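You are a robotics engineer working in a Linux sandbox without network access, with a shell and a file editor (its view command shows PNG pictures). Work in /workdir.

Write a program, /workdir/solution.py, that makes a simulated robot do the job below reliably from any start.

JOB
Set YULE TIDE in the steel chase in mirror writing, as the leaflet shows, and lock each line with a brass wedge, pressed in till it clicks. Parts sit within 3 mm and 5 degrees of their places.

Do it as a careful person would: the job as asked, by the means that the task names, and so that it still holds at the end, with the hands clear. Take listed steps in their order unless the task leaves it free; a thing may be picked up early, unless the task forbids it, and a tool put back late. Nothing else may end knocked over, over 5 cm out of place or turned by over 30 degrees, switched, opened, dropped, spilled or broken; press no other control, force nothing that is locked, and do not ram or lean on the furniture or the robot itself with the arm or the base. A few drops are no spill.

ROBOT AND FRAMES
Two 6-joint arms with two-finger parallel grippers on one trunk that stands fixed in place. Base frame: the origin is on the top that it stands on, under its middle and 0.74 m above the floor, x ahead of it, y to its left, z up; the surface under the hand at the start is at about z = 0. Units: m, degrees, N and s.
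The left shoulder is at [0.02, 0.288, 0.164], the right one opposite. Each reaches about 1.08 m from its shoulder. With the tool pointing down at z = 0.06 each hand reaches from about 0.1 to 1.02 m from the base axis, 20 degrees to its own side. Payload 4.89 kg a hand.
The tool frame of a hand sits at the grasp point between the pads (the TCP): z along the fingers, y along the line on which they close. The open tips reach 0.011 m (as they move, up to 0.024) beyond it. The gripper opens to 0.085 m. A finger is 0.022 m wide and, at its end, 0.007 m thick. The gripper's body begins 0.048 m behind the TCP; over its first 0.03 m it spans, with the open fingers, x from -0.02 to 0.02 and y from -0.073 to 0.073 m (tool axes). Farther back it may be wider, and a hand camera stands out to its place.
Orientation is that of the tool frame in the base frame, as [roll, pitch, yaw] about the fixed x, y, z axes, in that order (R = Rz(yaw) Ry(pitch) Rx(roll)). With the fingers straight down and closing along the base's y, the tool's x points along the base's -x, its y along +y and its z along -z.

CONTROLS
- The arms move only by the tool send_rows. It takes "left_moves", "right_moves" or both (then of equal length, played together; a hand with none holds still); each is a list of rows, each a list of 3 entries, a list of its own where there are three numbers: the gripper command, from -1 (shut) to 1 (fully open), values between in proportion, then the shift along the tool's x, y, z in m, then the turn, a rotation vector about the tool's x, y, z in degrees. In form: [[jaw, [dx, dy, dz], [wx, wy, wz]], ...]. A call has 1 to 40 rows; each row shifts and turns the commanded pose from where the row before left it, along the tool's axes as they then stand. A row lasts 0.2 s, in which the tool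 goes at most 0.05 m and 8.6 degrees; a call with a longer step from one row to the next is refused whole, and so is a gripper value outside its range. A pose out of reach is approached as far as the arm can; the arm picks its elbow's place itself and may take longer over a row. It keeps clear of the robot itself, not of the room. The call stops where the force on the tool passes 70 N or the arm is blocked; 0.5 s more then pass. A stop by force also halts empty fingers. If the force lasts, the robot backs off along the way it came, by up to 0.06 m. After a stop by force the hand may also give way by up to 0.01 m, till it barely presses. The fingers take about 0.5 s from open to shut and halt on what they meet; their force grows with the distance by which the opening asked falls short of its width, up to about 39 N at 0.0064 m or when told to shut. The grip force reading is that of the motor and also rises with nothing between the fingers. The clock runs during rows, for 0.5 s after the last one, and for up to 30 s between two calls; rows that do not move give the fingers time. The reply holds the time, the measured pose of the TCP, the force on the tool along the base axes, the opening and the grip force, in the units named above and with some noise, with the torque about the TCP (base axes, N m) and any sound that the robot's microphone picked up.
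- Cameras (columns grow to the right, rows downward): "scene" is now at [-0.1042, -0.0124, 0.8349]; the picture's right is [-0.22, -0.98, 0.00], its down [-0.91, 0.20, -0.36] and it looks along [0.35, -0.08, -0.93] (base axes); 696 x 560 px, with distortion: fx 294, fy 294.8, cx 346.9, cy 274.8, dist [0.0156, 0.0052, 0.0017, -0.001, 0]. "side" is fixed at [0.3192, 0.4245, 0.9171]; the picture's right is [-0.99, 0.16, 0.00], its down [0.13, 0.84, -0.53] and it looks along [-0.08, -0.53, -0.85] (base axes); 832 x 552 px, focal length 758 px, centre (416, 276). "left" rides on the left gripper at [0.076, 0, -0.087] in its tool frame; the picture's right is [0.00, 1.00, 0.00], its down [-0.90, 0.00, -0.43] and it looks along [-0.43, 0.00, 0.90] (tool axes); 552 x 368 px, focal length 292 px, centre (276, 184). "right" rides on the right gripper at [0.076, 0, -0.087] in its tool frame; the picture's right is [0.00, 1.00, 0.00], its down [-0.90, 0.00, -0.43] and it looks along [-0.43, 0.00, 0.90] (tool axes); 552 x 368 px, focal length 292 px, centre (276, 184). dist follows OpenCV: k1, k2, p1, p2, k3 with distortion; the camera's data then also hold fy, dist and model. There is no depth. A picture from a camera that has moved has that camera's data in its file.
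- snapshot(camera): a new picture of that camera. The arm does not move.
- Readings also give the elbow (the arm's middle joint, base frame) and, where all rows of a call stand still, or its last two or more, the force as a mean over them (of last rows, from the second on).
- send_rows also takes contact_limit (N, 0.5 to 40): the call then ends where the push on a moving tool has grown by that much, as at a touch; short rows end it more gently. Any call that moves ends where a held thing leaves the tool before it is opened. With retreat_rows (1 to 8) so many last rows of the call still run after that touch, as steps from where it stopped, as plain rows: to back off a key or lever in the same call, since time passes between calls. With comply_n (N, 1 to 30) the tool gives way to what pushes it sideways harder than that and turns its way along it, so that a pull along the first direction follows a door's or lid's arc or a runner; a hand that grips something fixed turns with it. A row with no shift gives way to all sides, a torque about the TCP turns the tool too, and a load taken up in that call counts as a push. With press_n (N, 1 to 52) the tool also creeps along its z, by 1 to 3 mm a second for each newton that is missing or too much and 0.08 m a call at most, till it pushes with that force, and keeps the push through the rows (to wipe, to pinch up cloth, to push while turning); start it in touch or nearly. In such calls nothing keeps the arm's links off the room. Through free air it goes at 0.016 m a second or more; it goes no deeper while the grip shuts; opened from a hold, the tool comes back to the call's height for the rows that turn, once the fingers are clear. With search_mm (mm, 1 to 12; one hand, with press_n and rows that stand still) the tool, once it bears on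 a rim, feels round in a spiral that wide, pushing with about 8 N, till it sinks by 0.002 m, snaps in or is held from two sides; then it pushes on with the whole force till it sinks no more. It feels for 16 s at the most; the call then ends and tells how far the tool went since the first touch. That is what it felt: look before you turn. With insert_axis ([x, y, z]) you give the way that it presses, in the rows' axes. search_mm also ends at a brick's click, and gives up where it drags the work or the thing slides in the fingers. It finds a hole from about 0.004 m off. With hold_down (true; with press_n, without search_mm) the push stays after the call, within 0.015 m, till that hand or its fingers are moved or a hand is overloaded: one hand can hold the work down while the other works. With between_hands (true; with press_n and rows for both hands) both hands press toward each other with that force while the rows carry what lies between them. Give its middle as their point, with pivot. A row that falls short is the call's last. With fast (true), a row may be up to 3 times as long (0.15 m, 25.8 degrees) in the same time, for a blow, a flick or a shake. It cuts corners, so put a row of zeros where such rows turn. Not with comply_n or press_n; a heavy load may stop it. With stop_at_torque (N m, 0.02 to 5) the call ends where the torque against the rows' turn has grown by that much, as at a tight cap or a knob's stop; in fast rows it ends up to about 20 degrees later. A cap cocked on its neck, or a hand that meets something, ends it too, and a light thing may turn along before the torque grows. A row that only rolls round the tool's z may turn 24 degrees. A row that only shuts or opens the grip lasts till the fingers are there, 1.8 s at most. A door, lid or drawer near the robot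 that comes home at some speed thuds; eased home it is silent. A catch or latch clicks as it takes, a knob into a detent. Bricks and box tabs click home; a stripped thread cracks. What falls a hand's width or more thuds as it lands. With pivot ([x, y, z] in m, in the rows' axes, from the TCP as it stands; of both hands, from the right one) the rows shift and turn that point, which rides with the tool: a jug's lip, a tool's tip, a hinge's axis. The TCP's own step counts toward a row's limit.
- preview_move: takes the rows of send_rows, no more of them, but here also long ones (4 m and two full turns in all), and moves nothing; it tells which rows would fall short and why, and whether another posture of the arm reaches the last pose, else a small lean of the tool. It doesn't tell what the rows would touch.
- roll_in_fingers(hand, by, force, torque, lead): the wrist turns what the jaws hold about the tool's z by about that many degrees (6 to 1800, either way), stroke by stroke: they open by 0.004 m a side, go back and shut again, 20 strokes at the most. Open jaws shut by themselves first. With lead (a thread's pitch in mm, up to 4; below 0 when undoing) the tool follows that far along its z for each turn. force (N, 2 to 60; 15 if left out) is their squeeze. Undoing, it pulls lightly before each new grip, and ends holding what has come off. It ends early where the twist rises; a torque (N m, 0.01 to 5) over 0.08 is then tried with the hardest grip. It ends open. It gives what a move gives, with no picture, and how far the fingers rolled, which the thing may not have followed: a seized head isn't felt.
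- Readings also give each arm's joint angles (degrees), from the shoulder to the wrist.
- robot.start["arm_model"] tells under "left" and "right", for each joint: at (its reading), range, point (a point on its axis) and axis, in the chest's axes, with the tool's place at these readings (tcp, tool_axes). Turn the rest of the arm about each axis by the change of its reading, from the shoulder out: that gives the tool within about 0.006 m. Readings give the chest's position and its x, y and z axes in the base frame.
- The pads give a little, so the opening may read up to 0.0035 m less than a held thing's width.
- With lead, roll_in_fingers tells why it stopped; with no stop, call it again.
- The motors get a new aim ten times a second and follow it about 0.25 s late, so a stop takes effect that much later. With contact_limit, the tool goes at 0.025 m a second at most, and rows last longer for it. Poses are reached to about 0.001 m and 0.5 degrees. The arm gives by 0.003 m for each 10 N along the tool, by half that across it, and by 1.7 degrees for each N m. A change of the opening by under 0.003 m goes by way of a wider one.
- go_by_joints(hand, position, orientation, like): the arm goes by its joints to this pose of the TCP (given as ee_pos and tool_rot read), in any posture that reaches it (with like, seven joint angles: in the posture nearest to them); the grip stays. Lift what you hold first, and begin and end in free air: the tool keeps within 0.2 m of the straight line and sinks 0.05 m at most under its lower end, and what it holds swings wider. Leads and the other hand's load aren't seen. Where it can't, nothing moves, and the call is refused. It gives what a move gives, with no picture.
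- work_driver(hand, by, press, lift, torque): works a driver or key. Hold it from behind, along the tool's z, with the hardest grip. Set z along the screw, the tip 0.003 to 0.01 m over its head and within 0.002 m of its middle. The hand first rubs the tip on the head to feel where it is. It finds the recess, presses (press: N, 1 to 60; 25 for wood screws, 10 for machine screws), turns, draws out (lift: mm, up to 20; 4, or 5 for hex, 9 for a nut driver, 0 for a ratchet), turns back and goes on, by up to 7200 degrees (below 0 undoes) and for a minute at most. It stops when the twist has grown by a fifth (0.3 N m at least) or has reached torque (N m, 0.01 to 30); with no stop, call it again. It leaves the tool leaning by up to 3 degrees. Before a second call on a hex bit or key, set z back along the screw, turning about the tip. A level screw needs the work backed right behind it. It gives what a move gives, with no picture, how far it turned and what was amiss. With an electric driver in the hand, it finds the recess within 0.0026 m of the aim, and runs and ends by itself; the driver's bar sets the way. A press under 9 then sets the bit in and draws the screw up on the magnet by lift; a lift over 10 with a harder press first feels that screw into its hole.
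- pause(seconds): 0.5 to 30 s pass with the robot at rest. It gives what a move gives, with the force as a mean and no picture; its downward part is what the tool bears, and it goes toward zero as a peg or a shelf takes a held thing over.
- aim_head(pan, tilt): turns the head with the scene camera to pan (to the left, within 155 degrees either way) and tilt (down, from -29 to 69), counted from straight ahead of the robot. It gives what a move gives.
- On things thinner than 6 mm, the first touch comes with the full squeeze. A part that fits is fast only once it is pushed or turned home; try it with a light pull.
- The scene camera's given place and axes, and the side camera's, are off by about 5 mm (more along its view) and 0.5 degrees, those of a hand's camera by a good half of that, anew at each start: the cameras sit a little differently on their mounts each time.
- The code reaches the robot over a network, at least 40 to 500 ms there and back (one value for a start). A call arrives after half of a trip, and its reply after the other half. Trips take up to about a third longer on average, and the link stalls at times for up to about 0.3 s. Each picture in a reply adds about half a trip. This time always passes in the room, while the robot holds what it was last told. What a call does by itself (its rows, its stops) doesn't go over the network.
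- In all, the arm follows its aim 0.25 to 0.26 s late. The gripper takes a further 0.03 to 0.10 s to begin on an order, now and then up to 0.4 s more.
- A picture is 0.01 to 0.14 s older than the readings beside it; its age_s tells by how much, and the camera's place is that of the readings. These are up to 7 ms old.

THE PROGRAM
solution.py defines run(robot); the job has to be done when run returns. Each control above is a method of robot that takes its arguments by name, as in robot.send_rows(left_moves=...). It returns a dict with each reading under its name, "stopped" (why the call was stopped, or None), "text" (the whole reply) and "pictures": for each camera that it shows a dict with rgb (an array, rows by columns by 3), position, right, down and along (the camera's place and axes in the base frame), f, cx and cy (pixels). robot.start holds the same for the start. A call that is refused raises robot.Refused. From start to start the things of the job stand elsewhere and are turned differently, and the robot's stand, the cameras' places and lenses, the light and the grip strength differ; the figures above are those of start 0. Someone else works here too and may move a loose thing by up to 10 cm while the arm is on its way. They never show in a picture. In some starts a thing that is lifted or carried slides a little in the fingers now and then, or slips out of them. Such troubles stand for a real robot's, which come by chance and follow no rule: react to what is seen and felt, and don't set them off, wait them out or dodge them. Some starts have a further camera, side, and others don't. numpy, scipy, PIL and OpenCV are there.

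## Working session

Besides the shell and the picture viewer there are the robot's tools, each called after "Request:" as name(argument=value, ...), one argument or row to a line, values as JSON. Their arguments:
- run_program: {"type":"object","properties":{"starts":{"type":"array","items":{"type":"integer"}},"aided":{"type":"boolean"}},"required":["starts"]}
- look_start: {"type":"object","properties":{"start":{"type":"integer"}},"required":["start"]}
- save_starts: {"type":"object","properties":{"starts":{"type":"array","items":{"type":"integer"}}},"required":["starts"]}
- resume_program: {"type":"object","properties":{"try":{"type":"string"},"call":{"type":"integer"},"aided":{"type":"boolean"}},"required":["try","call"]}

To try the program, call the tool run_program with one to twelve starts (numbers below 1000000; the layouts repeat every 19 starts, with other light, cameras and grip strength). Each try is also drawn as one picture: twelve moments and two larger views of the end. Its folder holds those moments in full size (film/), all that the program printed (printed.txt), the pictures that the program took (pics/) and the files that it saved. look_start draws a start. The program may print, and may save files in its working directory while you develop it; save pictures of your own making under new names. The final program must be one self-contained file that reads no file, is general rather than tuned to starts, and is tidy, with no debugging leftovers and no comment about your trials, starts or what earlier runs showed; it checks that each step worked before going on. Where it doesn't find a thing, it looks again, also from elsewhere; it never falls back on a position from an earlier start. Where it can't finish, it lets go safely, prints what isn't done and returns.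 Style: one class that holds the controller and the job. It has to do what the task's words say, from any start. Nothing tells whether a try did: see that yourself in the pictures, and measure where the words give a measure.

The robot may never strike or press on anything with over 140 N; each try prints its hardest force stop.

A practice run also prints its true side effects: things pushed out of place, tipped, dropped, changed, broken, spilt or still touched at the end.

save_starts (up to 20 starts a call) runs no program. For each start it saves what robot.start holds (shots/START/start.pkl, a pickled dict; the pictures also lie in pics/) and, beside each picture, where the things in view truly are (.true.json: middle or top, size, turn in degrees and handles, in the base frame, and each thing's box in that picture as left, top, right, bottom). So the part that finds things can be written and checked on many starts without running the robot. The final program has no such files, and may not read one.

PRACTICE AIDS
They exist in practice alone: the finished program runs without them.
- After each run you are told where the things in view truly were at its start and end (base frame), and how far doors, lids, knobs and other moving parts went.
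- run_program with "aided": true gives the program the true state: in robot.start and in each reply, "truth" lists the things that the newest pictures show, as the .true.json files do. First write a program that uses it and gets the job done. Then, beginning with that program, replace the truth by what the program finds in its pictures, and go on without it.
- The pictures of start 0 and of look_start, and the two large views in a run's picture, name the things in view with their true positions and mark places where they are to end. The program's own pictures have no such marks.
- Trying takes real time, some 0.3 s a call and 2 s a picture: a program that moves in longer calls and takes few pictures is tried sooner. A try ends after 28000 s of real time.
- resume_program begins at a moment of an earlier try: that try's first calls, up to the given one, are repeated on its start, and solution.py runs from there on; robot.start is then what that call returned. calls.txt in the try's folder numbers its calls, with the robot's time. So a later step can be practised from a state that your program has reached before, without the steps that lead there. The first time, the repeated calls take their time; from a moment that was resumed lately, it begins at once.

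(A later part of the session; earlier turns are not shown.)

Request:
run_program(
  starts=[212,213,214,215,216,217,218,219,220,221,222,223],
  aided=false,
)

```text
start 212: the program ran to its end; ended at 972 s after 716 calls; force stops 0; side effects: none; picture: runs/025_start212/film.png
truly, at the start (base frame, m): letter y block middle [0.206, 0.263, 0.018], turned 178.0 degrees; letter u block middle [0.467, -0.088, 0.021], turned 47.0 degrees; letter l block middle [0.294, 0.293, 0.021], turned -52.0 degrees; letter e block middle [0.482, 0.012, 0.021], turned 52.0 degrees; letter t block middle [0.183, -0.11, 0.012], turned 179.0 degrees; letter i block middle [0.202, 0.138, 0.017], turned -132.0 degrees; letter d block middle [0.411, 0.201, 0.021], turned -112.0 degrees; letter e block middle [0.559, 0.265, 0.012], turned -10.0 degrees; brass wedge middle [0.21, 0.02, 0.017], turned 94.0 degrees; brass wedge middle [0.269, -0.271, 0.019], turned -37.0 degrees; type leaflet middle [0.625, 0.005, 0.133], turned -90.0 degrees; red t-shirt middle [0.45, 0.429, 0.039]; white shirt tray middle [0.455, 0.425, 0.025], turned -90.0 degrees; letter v block middle [0.45, -0.225, 0.021], turned -85.0 degrees; letter f block middle [0.37, -0.145, 0.021], turned -87.0 degrees; type project board middle [0.365, 0.005, 0.005], turned -90.0 degrees
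truly, at the end (base frame, m): letter y block middle [0.354, -0.045, 0.024], turned -90.0 degrees; letter u block middle [0.354, -0.013, 0.024], turned -90.0 degrees; letter l block middle [0.354, 0.014, 0.024], turned -90.0 degrees; letter e block middle [0.354, 0.04, 0.024], turned -90.0 degrees; letter t block middle [0.286, -0.041, 0.024], turned -90.0 degrees; letter i block middle [0.286, -0.02, 0.024], turned 90.0 degrees; letter d block middle [0.286, 0.004, 0.024], turned -90.0 degrees; letter e block middle [0.286, 0.035, 0.024], turned -90.0 degrees; brass wedge middle [0.354, 0.062, 0.022], turned -90.0 degrees; brass wedge middle [0.286, 0.057, 0.022], turned 91.0 degrees; red t-shirt middle [0.45, 0.429, 0.039]; blue t-shirt middle [0.459, -0.41, 0.038]; white shirt tray middle [0.455, 0.425, 0.025], turned -90.0 degrees; letter v block middle [0.45, -0.225, 0.021], turned -85.0 degrees; grey shirt tray middle [0.455, -0.415, 0.025], turned -90.0 degrees; letter f block middle [0.37, -0.145, 0.021], turned -87.0 degrees
Both lines are set and locked.

start 213: the program ran to its end; ended at 2220 s after 1488 calls; force stops 0; side effects: none; picture: runs/025_start213/film.png
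truly, at the start (base frame, m): letter y block middle [0.244, 0.228, 0.021], turned -108.0 degrees; letter u block middle [0.161, -0.123, 0.021], turned -63.0 degrees; letter l block middle [0.116, -0.017, 0.021], turned -22.0 degrees; letter e block middle [0.374, 0.089, 0.021], turned -25.0 degrees; letter t block middle [0.094, -0.201, 0.012], turned 5.0 degrees; letter i block middle [0.107, 0.041, 0.018], turned 104.0 degrees; letter d block middle [0.422, 0.28, 0.019], turned 65.0 degrees; letter e block middle [0.356, 0.177, 0.021], turned -120.0 degrees; brass wedge middle [0.106, -0.105, 0.01], turned 3.0 degrees; brass wedge middle [0.325, -0.304, 0.008], turned -90.0 degrees; type leaflet middle [0.525, 0.005, 0.133], turned -90.0 degrees; letter v block middle [0.35, -0.225, 0.021], turned -85.0 degrees; red t-shirt middle [0.35, 0.429, 0.039]; white shirt tray middle [0.355, 0.425, 0.025], turned -90.0 degrees; letter f block middle [0.27, -0.145, 0.021], turned -87.0 degrees; blue t-shirt middle [0.359, -0.41, 0.038]
truly, at the end (base frame, m): letter y block middle [0.253, -0.045, 0.024], turned -90.0 degrees; letter u block middle [0.253, -0.013, 0.024], turned -90.0 degrees; letter l block middle [0.254, 0.014, 0.024], turned -90.0 degrees; letter e block middle [0.253, 0.04, 0.024], turned -90.0 degrees; letter t block middle [0.185, -0.041, 0.024], turned -90.0 degrees; letter i block middle [0.185, -0.019, 0.024], turned 90.0 degrees; letter d block middle [0.185, 0.005, 0.024], turned -90.0 degrees; letter e block middle [0.185, 0.035, 0.024], turned -90.0 degrees; brass wedge middle [0.254, 0.063, 0.022], turned 91.0 degrees; brass wedge middle [0.186, 0.058, 0.022], turned 90.0 degrees; red t-shirt middle [0.35, 0.429, 0.039]; blue t-shirt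 middle [0.359, -0.41, 0.038]; white shirt tray middle [0.355, 0.425, 0.025], turned -90.0 degrees; grey shirt tray middle [0.355, -0.416, 0.025], turned -90.0 degrees; letter v block middle [0.35, -0.225, 0.021], turned -85.0 degrees; letter f block middle [0.27, -0.145, 0.021], turned -87.0 degrees
Setback: the E slipped out of the fingers.
Setback: the D slipped out of the fingers.
Setback: the D slipped out of the fingers.
Setback: the wedge slipped out of the fingers.
Both lines are set and locked.

start 214: the program ran to its end; ended at 1346 s after 780 calls; force stops 0; side effects: none; picture: runs/025_start214/film.png
truly, at the start (base frame, m): letter y block middle [0.182, 0.126, 0.012], turned 82.0 degrees; letter u block middle [0.225, -0.187, 0.021], turned 73.0 degrees; letter l block middle [0.183, 0.177, 0.012], turned -61.0 degrees; letter e block middle [0.273, -0.271, 0.012], turned -116.0 degrees; letter t block middle [0.303, -0.066, 0.021], turned -99.0 degrees; letter i block middle [0.439, 0.063, 0.021], turned 17.0 degrees; letter d block middle [0.435, 0.146, 0.021], turned -98.0 degrees; letter e block middle [0.246, 0.374, 0.012], turned 54.0 degrees; brass wedge middle [0.496, -0.019, 0.019], turned -149.0 degrees; brass wedge middle [0.179, 0.004, 0.01], turned 104.0 degrees; type leaflet middle [0.625, 0.055, 0.133], turned -90.0 degrees; red t-shirt middle [0.45, 0.479, 0.039]; white shirt tray middle [0.455, 0.475, 0.025], turned -90.0 degrees; letter v block middle [0.45, -0.175, 0.021], turned -85.0 degrees; letter f block middle [0.37, -0.095, 0.021], turned -87.0 degrees; type project board middle [0.365, 0.055, 0.005], turned -90.0 degrees
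truly, at the end (base frame, m): letter y block middle [0.354, 0.005, 0.024], turned -90.0 degrees; letter u block middle [0.354, 0.037, 0.024], turned -90.0 degrees; letter l block middle [0.354, 0.064, 0.024], turned -90.0 degrees; letter e block middle [0.286, 0.085, 0.024], turned -90.0 degrees; letter t block middle [0.286, 0.009, 0.024], turned -90.0 degrees; letter i block middle [0.286, 0.03, 0.024], turned -90.0 degrees; letter d block middle [0.286, 0.054, 0.024], turned -90.0 degrees; letter e block middle [0.354, 0.09, 0.024], turned -90.0 degrees; brass wedge middle [0.286, 0.107, 0.022], turned 90.0 degrees; brass wedge middle [0.354, 0.112, 0.022], turned 90.0 degrees; red t-shirt middle [0.45, 0.479, 0.039]; blue t-shirt middle [0.459, -0.36, 0.038]; white shirt tray middle [0.455, 0.475, 0.025], turned -90.0 degrees; grey shirt tray middle [0.455, -0.365, 0.025], turned -90.0 degrees; letter v block middle [0.45, -0.175, 0.021], turned -85.0 degrees; letter p block middle [0.28, 0.205, 0.021], turned -96.0 degrees
Both lines are set and locked.

start 215: the program ran to its end; ended at 895 s after 652 calls; force stops 0; side effects: none; picture: runs/025_start215/film.png
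truly, at the start (base frame, m): letter y block middle [0.503, 0.332, 0.021], turned -175.0 degrees; letter u block middle [0.126, -0.081, 0.012], turned -29.0 degrees; letter l block middle [0.182, 0.132, 0.012], turned -20.0 degrees; letter e block middle [0.488, 0.058, 0.021], turned -153.0 degrees; letter t block middle [0.126, -0.153, 0.012], turned -101.0 degrees; letter i block middle [0.216, 0.032, 0.021], turned -175.0 degrees; letter d block middle [0.455, 0.213, 0.021], turned -82.0 degrees; letter e block middle [0.462, 0.269, 0.021], turned -2.0 degrees; brass wedge middle [0.427, 0.064, 0.019], turned 102.0 degrees; brass wedge middle [0.335, -0.171, 0.019], turned -73.0 degrees; type leaflet middle [0.625, 0.055, 0.133], turned -90.0 degrees; red t-shirt middle [0.45, 0.479, 0.039]; letter v block middle [0.45, -0.175, 0.021], turned -85.0 degrees; letter f block middle [0.37, -0.095, 0.021], turned -87.0 degrees; type project board middle [0.365, 0.055, 0.005], turned -90.0 degrees; white shirt tray middle [0.455, 0.475, 0.025], turned -90.0 degrees
truly, at the end (base frame, m): letter y block middle [0.354, 0.005, 0.024], turned -90.0 degrees; letter u block middle [0.354, 0.037, 0.024], turned -90.0 degrees; letter l block middle [0.354, 0.064, 0.024], turned -90.0 degrees; letter e block middle [0.286, 0.085, 0.024], turned -90.0 degrees; letter t block middle [0.286, 0.009, 0.024], turned -90.0 degrees; letter i block middle [0.286, 0.031, 0.024], turned 90.0 degrees; letter d block middle [0.286, 0.054, 0.024], turned -90.0 degrees; letter e block middle [0.354, 0.09, 0.024], turned -90.0 degrees; brass wedge middle [0.354, 0.112, 0.022], turned -90.0 degrees; brass wedge middle [0.286, 0.107, 0.022], turned 90.0 degrees; red t-shirt middle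 [0.45, 0.479, 0.039]; blue t-shirt middle [0.459, -0.36, 0.038]; grey shirt tray middle [0.455, -0.365, 0.025], turned -90.0 degrees; white shirt tray middle [0.455, 0.475, 0.025], turned -90.0 degrees; letter v block middle [0.45, -0.175, 0.021], turned -85.0 degrees; letter f block middle [0.37, -0.095, 0.021], turned -87.0 degrees
Both lines are set and locked.

start 216: the program ran to its end; ended at 1216 s after 731 calls; force stops 0; side effects: none; picture: runs/025_start216/film.png
truly, at the start (base frame, m): letter y block middle [0.268, 0.208, 0.021], turned 87.0 degrees; letter u block middle [0.275, -0.369, 0.012], turned 157.0 degrees; letter l block middle [0.203, 0.029, 0.018], turned -48.0 degrees; letter e block middle [0.496, 0.025, 0.021], turned -170.0 degrees; letter t block middle [0.189, 0.162, 0.015], turned 138.0 degrees; letter i block middle [0.332, 0.214, 0.021], turned 95.0 degrees; letter d block middle [0.424, 0.184, 0.021], turned 2.0 degrees; letter e block middle [0.188, 0.262, 0.014], turned -143.0 degrees; brass wedge middle [0.352, -0.258, 0.019], turned 55.0 degrees; brass wedge middle [0.184, -0.1, 0.01], turned 164.0 degrees; type leaflet middle [0.633, -0.007, 0.133], turned -90.0 degrees; letter v block middle [0.45, -0.225, 0.021], turned -85.0 degrees; letter f block middle [0.37, -0.145, 0.021], turned -87.0 degrees; red t-shirt middle [0.45, 0.429, 0.039]; white shirt tray middle [0.455, 0.425, 0.025], turned -90.0 degrees; type project board middle [0.365, 0.005, 0.005], turned -90.0 degrees
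truly, at the end (base frame, m): letter y block middle [0.353, -0.045, 0.024], turned -90.0 degrees; letter u block middle [0.354, -0.013, 0.024], turned -90.0 degrees; letter l block middle [0.354, 0.014, 0.024], turned -90.0 degrees; letter e block middle [0.354, 0.04, 0.024], turned -90.0 degrees; letter t block middle [0.286, -0.041, 0.024], turned -90.0 degrees; letter i block middle [0.286, -0.019, 0.024], turned -90.0 degrees; letter d block middle [0.286, 0.004, 0.024], turned -90.0 degrees; letter e block middle [0.286, 0.035, 0.024], turned -90.0 degrees; brass wedge middle [0.286, 0.058, 0.022], turned 90.0 degrees; brass wedge middle [0.354, 0.063, 0.022], turned 90.0 degrees; red t-shirt middle [0.45, 0.429, 0.039]; blue t-shirt middle [0.459, -0.41, 0.038]; white shirt tray middle [0.455, 0.425, 0.025], turned -90.0 degrees; letter v block middle [0.45, -0.225, 0.021], turned -85.0 degrees; grey shirt tray middle [0.455, -0.415, 0.025], turned -90.0 degrees; letter f block middle [0.37, -0.145, 0.021], turned -87.0 degrees
Both lines are set and locked.

start 217: the program ran to its end; ended at 1825 s after 1186 calls; force stops 0; side effects: none; picture: runs/025_start217/film.png
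truly, at the start (base frame, m): letter y block middle [0.434, -0.05, 0.021], turned -83.0 degrees; letter u block middle [0.24, -0.314, 0.021], turned -159.0 degrees; letter l block middle [0.197, -0.167, 0.012], turned -166.0 degrees; letter e block middle [0.428, -0.225, 0.021], turned 173.0 degrees; letter t block middle [0.207, 0.053, 0.018], turned -98.0 degrees; letter i block middle [0.468, 0.143, 0.021], turned 159.0 degrees; letter d block middle [0.203, 0.151, 0.018], turned -30.0 degrees; letter e block middle [0.392, 0.146, 0.021], turned 79.0 degrees; brass wedge middle [0.444, -0.13, 0.019], turned -26.0 degrees; brass wedge middle [0.217, -0.409, 0.008], turned 83.0 degrees; type leaflet middle [0.625, -0.095, 0.133], turned -90.0 degrees; blue t-shirt middle [0.459, -0.51, 0.038]; red t-shirt middle [0.45, 0.329, 0.039]; letter v block middle [0.45, -0.325, 0.021], turned -85.0 degrees; white shirt tray middle [0.455, 0.325, 0.025], turned -90.0 degrees; grey shirt tray middle [0.455, -0.515, 0.025], turned -90.0 degrees
truly, at the end (base frame, m): letter y block middle [0.354, -0.145, 0.024], turned -90.0 degrees; letter u block middle [0.354, -0.113, 0.024], turned -90.0 degrees; letter l block middle [0.354, -0.086, 0.024], turned -90.0 degrees; letter e block middle [0.354, -0.059, 0.024], turned -90.0 degrees; letter t block middle [0.286, -0.141, 0.024], turned -90.0 degrees; letter i block middle [0.286, -0.12, 0.024], turned 90.0 degrees; letter d block middle [0.286, -0.096, 0.024], turned -90.0 degrees; letter e block middle [0.285, -0.065, 0.024], turned -90.0 degrees; brass wedge middle [0.354, -0.038, 0.022], turned 90.0 degrees; brass wedge middle [0.286, -0.043, 0.022], turned 90.0 degrees; red t-shirt middle [0.45, 0.329, 0.039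]; blue t-shirt middle [0.459, -0.51, 0.038]; white shirt tray middle [0.455, 0.325, 0.025], turned -90.0 degrees; grey shirt tray middle [0.455, -0.515, 0.025], turned -90.0 degrees; letter v block middle [0.45, -0.325, 0.021], turned -85.0 degrees; letter f block middle [0.37, -0.245, 0.021], turned -87.0 degrees
Setback: the fingers met something at the wedge.
Setback: the wedge slipped out of the fingers.
Setback: the D slipped out of the fingers.
Both lines are set and locked.

start 218: the program ran to its end; ended at 4291 s after 2568 calls; force stops 0; side effects: none; picture: runs/025_start218/film.png
truly, at the start (base frame, m): letter y block middle [0.434, -0.028, 0.021], turned 16.0 degrees; letter u block middle [0.41, -0.14, 0.021], turned -134.0 degrees; letter l block middle [0.153, -0.016, 0.018], turned -110.0 degrees; letter e block middle [0.415, -0.195, 0.021], turned -95.0 degrees; letter t block middle [0.142, -0.174, 0.012], turned -21.0 degrees; letter i block middle [0.151, 0.213, 0.012], turned 13.0 degrees; letter d block middle [0.432, 0.12, 0.021], turned 85.0 degrees; letter e block middle [0.167, 0.122, 0.021], turned -167.0 degrees; brass wedge middle [0.159, -0.267, 0.017], turned -60.0 degrees; brass wedge middle [0.309, -0.352, 0.008], turned 90.0 degrees; blue t-shirt middle [0.409, -0.46, 0.038]; grey shirt tray middle [0.405, -0.466, 0.025], turned -90.0 degrees; letter v block middle [0.4, -0.275, 0.021], turned -85.0 degrees; type leaflet middle [0.578, -0.033, 0.133], turned -90.0 degrees; letter f block middle [0.32, -0.195, 0.021], turned -87.0 degrees; type project board middle [0.315, -0.045, 0.005], turned -90.0 degrees
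truly, at the end (base frame, m): letter y block middle [0.304, -0.095, 0.024], turned -90.0 degrees; letter u block middle [0.304, -0.063, 0.024], turned -90.0 degrees; letter l block middle [0.304, -0.036, 0.024], turned -90.0 degrees; letter e block middle [0.304, -0.01, 0.024], turned -90.0 degrees; letter t block middle [0.236, -0.09, 0.024], turned -90.0 degrees; letter i block middle [0.232, -0.059, 0.024], turned 180.0 degrees; letter d block middle [0.432, 0.12, 0.021], turned 85.0 degrees; letter e block middle [0.167, 0.122, 0.021], turned -167.0 degrees; brass wedge middle [0.304, 0.013, 0.022], turned -90.0 degrees; brass wedge middle [0.309, -0.352, 0.008], turned 90.0 degrees; red t-shirt middle [0.4, 0.379, 0.039]; blue t-shirt middle [0.409, -0.46, 0.038]; grey shirt tray middle [0.405, -0.466, 0.025], turned -90.0 degrees; white shirt tray middle [0.405, 0.375, 0.025], turned -90.0 degrees; letter v block middle [0.4, -0.275, 0.021], turned -85.0 degrees; letter f block middle [0.32, -0.195, 0.021], turned -87.0 degrees
Setback: the Y slipped out of the fingers.
Setback: the I slipped out of the fingers.
Setback: there is no way to take the I.
Setback: there is no way to take the I.
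Setback: there is no way to take the I.
Setback: there is no way to take the I.
Setback: there is no way to take the I.
Setback: there is no way to take the I.
Setback: there is no way to take the I.
Setback: there is no way to take the I.
Setback: there is no way to take the I.
Setback: there is no way to take the I.
Setback: there is no way to take the I.
Setback: there is no way to take the I.
Setback: there is no way to take the I.
Setback: there is no way to take the I.
Not set: I, D, E, wedge.

start 219: the program ran to its end; ended at 958 s after 637 calls; force stops 0; side effects: none; picture: runs/025_start219/film.png
truly, at the start (base frame, m): letter y block middle [0.202, 0.142, 0.017], turned -34.0 degrees; letter u block middle [0.237, -0.254, 0.021], turned 111.0 degrees; letter l block middle [0.453, 0.15, 0.021], turned 19.0 degrees; letter e block middle [0.314, -0.2, 0.021], turned 163.0 degrees; letter t block middle [0.184, -0.019, 0.012], turned 50.0 degrees; letter i block middle [0.445, 0.254, 0.021], turned 156.0 degrees; letter d block middle [0.334, 0.256, 0.021], turned 177.0 degrees; letter e block middle [0.365, 0.193, 0.021], turned 92.0 degrees; brass wedge middle [0.488, -0.015, 0.019], turned -160.0 degrees; brass wedge middle [0.16, -0.304, 0.01], turned 89.0 degrees; red t-shirt middle [0.45, 0.429, 0.039]; type leaflet middle [0.625, 0.005, 0.133], turned -90.0 degrees; white shirt tray middle [0.455, 0.425, 0.025], turned -90.0 degrees; letter v block middle [0.45, -0.225, 0.021], turned -85.0 degrees; letter f block middle [0.37, -0.145, 0.021], turned -87.0 degrees; type project board middle [0.365, 0.005, 0.005], turned -90.0 degrees
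truly, at the end (base frame, m): letter y block middle [0.354, -0.045, 0.024], turned -90.0 degrees; letter u block middle [0.354, -0.013, 0.024], turned -90.0 degrees; letter l block middle [0.354, 0.014, 0.024], turned -90.0 degrees; letter e block middle [0.286, 0.035, 0.024], turned -90.0 degrees; letter t block middle [0.286, -0.041, 0.024], turned -90.0 degrees; letter i block middle [0.286, -0.02, 0.024], turned 90.0 degrees; letter d block middle [0.286, 0.004, 0.024], turned -90.0 degrees; letter e block middle [0.354, 0.04, 0.024], turned -90.0 degrees; brass wedge middle [0.286, 0.057, 0.022], turned -90.0 degrees; brass wedge middle [0.354, 0.062, 0.022], turned 90.0 degrees; red t-shirt middle [0.45, 0.429, 0.039]; blue t-shirt middle [0.459, -0.41, 0.038]; grey shirt tray middle [0.455, -0.415, 0.025], turned -90.0 degrees; white shirt tray middle [0.455, 0.425, 0.025], turned -90.0 degrees; letter v block middle [0.45, -0.225, 0.021], turned -85.0 degrees; letter f block middle [0.37, -0.145, 0.021], turned -87.0 degrees
Both lines are set and locked.

start 220: the program ran to its end; ended at 852 s after 633 calls; force stops 0; side effects: none; picture: runs/025_start220/film.png
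truly, at the start (base frame, m): letter y block middle [0.394, 0.053, 0.021], turned 22.0 degrees; letter u block middle [0.197, -0.36, 0.017], turned -141.0 degrees; letter l block middle [0.373, 0.2, 0.021], turned 162.0 degrees; letter e block middle [0.135, -0.136, 0.012], turned -114.0 degrees; letter t block middle [0.421, -0.041, 0.021], turned 148.0 degrees; letter i block middle [0.453, 0.23, 0.021], turned 34.0 degrees; letter d block middle [0.32, 0.078, 0.021], turned -108.0 degrees; letter e block middle [0.238, 0.246, 0.021], turned 120.0 degrees; brass wedge middle [0.249, -0.206, 0.019], turned 21.0 degrees; brass wedge middle [0.129, -0.263, 0.01], turned -137.0 degrees; type leaflet middle [0.575, -0.045, 0.133], turned -90.0 degrees; red t-shirt middle [0.4, 0.379, 0.039]; letter v block middle [0.4, -0.275, 0.021], turned -85.0 degrees; white shirt tray middle [0.405, 0.375, 0.025], turned -90.0 degrees; letter f block middle [0.32, -0.195, 0.021], turned -87.0 degrees; blue t-shirt middle [0.409, -0.46, 0.038]
truly, at the end (base frame, m): letter y block middle [0.304, -0.095, 0.024], turned -90.0 degrees; letter u block middle [0.304, -0.063, 0.024], turned -90.0 degrees; letter l block middle [0.304, -0.036, 0.024], turned -90.0 degrees; letter e block middle [0.236, -0.015, 0.024], turned -90.0 degrees; letter t block middle [0.236, -0.091, 0.024], turned -90.0 degrees; letter i block middle [0.236, -0.07, 0.024], turned -90.0 degrees; letter d block middle [0.236, -0.046, 0.024], turned -90.0 degrees; letter e block middle [0.304, -0.01, 0.024], turned -90.0 degrees; brass wedge middle [0.236, 0.007, 0.022], turned -90.0 degrees; brass wedge middle [0.304, 0.012, 0.022], turned -90.0 degrees; red t-shirt middle [0.4, 0.379, 0.039]; blue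 t-shirt middle [0.409, -0.46, 0.038]; white shirt tray middle [0.405, 0.375, 0.025], turned -90.0 degrees; grey shirt tray middle [0.405, -0.465, 0.025], turned -90.0 degrees; letter v block middle [0.4, -0.275, 0.021], turned -85.0 degrees; letter f block middle [0.32, -0.195, 0.021], turned -87.0 degrees
Both lines are set and locked.

start 221: the program ran to its end; ended at 1408 s after 937 calls; force stops 0; side effects: none; picture: runs/025_start221/film.png
truly, at the start (base frame, m): letter y block middle [0.437, 0.086, 0.021], turned 77.0 degrees; letter u block middle [0.306, -0.268, 0.021], turned 118.0 degrees; letter l block middle [0.178, 0.276, 0.021], turned -37.0 degrees; letter e block middle [0.372, -0.281, 0.021], turned -92.0 degrees; letter t block middle [0.112, -0.085, 0.012], turned -69.0 degrees; letter i block middle [0.14, 0.049, 0.012], turned -43.0 degrees; letter d block middle [0.451, 0.282, 0.021], turned -139.0 degrees; letter e block middle [0.375, 0.279, 0.021], turned -168.0 degrees; brass wedge middle [0.33, 0.129, 0.019], turned 116.0 degrees; brass wedge middle [0.432, -0.076, 0.019], turned -94.0 degrees; type leaflet middle [0.575, 0.005, 0.133], turned -90.0 degrees; red t-shirt middle [0.4, 0.429, 0.039]; letter v block middle [0.4, -0.225, 0.021], turned -85.0 degrees; white shirt tray middle [0.405, 0.425, 0.025], turned -90.0 degrees; type project board middle [0.315, 0.005, 0.005], turned -90.0 degrees; letter f block middle [0.32, -0.145, 0.021], turned -87.0 degrees
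truly, at the end (base frame, m): letter y block middle [0.304, -0.045, 0.024], turned -90.0 degrees; letter u block middle [0.304, -0.013, 0.024], turned -90.0 degrees; letter l block middle [0.304, 0.014, 0.024], turned -90.0 degrees; letter e block middle [0.304, 0.04, 0.024], turned -90.0 degrees; letter t block middle [0.236, -0.041, 0.024], turned -90.0 degrees; letter i block middle [0.236, -0.02, 0.024], turned 90.0 degrees; letter d block middle [0.236, 0.004, 0.024], turned -90.0 degrees; letter e block middle [0.236, 0.035, 0.024], turned -90.0 degrees; brass wedge middle [0.236, 0.057, 0.022], turned 90.0 degrees; brass wedge middle [0.304, 0.062, 0.022], turned 90.0 degrees; red t-shirt middle [0.4, 0.429, 0.039]; blue t-shirt middle [0.409, -0.41, 0.038]; white shirt tray middle [0.405, 0.425, 0.025], turned -90.0 degrees; grey shirt tray middle [0.405, -0.415, 0.025], turned -90.0 degrees; letter v block middle [0.4, -0.225, 0.021], turned -85.0 degrees; letter f block middle [0.32, -0.145, 0.021], turned -87.0 degrees
Setback: the wedge slipped out of the fingers.
Setback: the D slipped out of the fingers.
Both lines are set and locked.

start 222: the program ran to its end; ended at 1222 s after 717 calls; force stops 0; side effects: none; picture: runs/025_start222/film.png
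truly, at the start (base frame, m): letter y block middle [0.276, 0.236, 0.012], turned 98.0 degrees; letter u block middle [0.463, -0.274, 0.021], turned 88.0 degrees; letter l block middle [0.429, -0.105, 0.021], turned 32.0 degrees; letter e block middle [0.445, -0.185, 0.021], turned 45.0 degrees; letter t block middle [0.207, -0.226, 0.018], turned 171.0 degrees; letter i block middle [0.483, 0.108, 0.021], turned 74.0 degrees; letter d block middle [0.179, -0.007, 0.012], turned -15.0 degrees; letter e block middle [0.456, -0.01, 0.021], turned 173.0 degrees; brass wedge middle [0.195, -0.161, 0.008], turned -173.0 degrees; brass wedge middle [0.282, -0.222, 0.019], turned -85.0 degrees; blue t-shirt middle [0.459, -0.51, 0.038]; grey shirt tray middle [0.455, -0.515, 0.025], turned -90.0 degrees; type leaflet middle [0.625, -0.095, 0.133], turned -90.0 degrees; letter v block middle [0.45, -0.325, 0.021], turned -85.0 degrees; red t-shirt middle [0.45, 0.329, 0.039]; white shirt tray middle [0.455, 0.325, 0.025], turned -90.0 degrees
truly, at the end (base frame, m): letter y block middle [0.354, -0.145, 0.024], turned -90.0 degrees; letter u block middle [0.354, -0.113, 0.024], turned -90.0 degrees; letter l block middle [0.354, -0.086, 0.024], turned -90.0 degrees; letter e block middle [0.354, -0.06, 0.024], turned -90.0 degrees; letter t block middle [0.286, -0.141, 0.024], turned -90.0 degrees; letter i block middle [0.286, -0.12, 0.024], turned -90.0 degrees; letter d block middle [0.286, -0.096, 0.024], turned -90.0 degrees; letter e block middle [0.286, -0.065, 0.024], turned -90.0 degrees; brass wedge middle [0.354, -0.038, 0.022], turned -90.0 degrees; brass wedge middle [0.286, -0.043, 0.022], turned -90.0 degrees; red t-shirt middle [0.45, 0.329, 0.039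]; blue t-shirt middle [0.459, -0.51, 0.038]; white shirt tray middle [0.455, 0.325, 0.025], turned -90.0 degrees; grey shirt tray middle [0.455, -0.515, 0.025], turned -90.0 degrees; letter v block middle [0.45, -0.325, 0.021], turned -85.0 degrees; letter f block middle [0.37, -0.245, 0.021], turned -87.0 degrees
Both lines are set and locked.

start 223: the program ran to its end; ended at 1397 s after 780 calls; force stops 0; side effects: none; picture: runs/025_start223/film.png
truly, at the start (base frame, m): letter y block middle [0.349, 0.172, 0.021], turned 20.0 degrees; letter u block middle [0.152, -0.204, 0.012], turned -132.0 degrees; letter l block middle [0.41, 0.145, 0.021], turned -126.0 degrees; letter e block middle [0.467, -0.088, 0.021], turned 108.0 degrees; letter t block middle [0.479, 0.094, 0.021], turned 110.0 degrees; letter i block middle [0.343, 0.291, 0.021], turned 171.0 degrees; letter d block middle [0.274, 0.267, 0.021], turned 179.0 degrees; letter e block middle [0.22, 0.148, 0.021], turned 99.0 degrees; brass wedge middle [0.247, -0.233, 0.019], turned -53.0 degrees; brass wedge middle [0.223, -0.14, 0.019], turned -19.0 degrees; type leaflet middle [0.625, 0.005, 0.133], turned -90.0 degrees; red t-shirt middle [0.45, 0.429, 0.039]; letter f block middle [0.37, -0.145, 0.021], turned -87.0 degrees; white shirt tray middle [0.455, 0.425, 0.025], turned -90.0 degrees; letter v block middle [0.45, -0.225, 0.021], turned -85.0 degrees; type project board middle [0.365, 0.005, 0.005], turned -90.0 degrees
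truly, at the end (base frame, m): letter y block middle [0.354, -0.045, 0.024], turned -90.0 degrees; letter u block middle [0.354, -0.013, 0.024], turned -90.0 degrees; letter l block middle [0.354, 0.014, 0.024], turned -90.0 degrees; letter e block middle [0.354, 0.04, 0.024], turned -90.0 degrees; letter t block middle [0.286, -0.041, 0.024], turned -90.0 degrees; letter i block middle [0.286, -0.02, 0.024], turned 90.0 degrees; letter d block middle [0.286, 0.004, 0.024], turned -90.0 degrees; letter e block middle [0.286, 0.035, 0.024], turned -90.0 degrees; brass wedge middle [0.286, 0.057, 0.022], turned -90.0 degrees; brass wedge middle [0.354, 0.062, 0.022], turned 90.0 degrees; red t-shirt middle [0.45, 0.429, 0.039]; blue t-shirt middle [0.459, -0.41, 0.038]; white shirt tray middle [0.455, 0.425, 0.025], turned -90.0 degrees; grey shirt tray middle [0.455, -0.415, 0.025], turned -90.0 degrees; letter v block middle [0.45, -0.225, 0.021], turned -85.0 degrees; letter f block middle [0.37, -0.145, 0.021], turned -87.0 degrees
Setback: the wedge slipped out of the fingers.
Both lines are set and locked.
```

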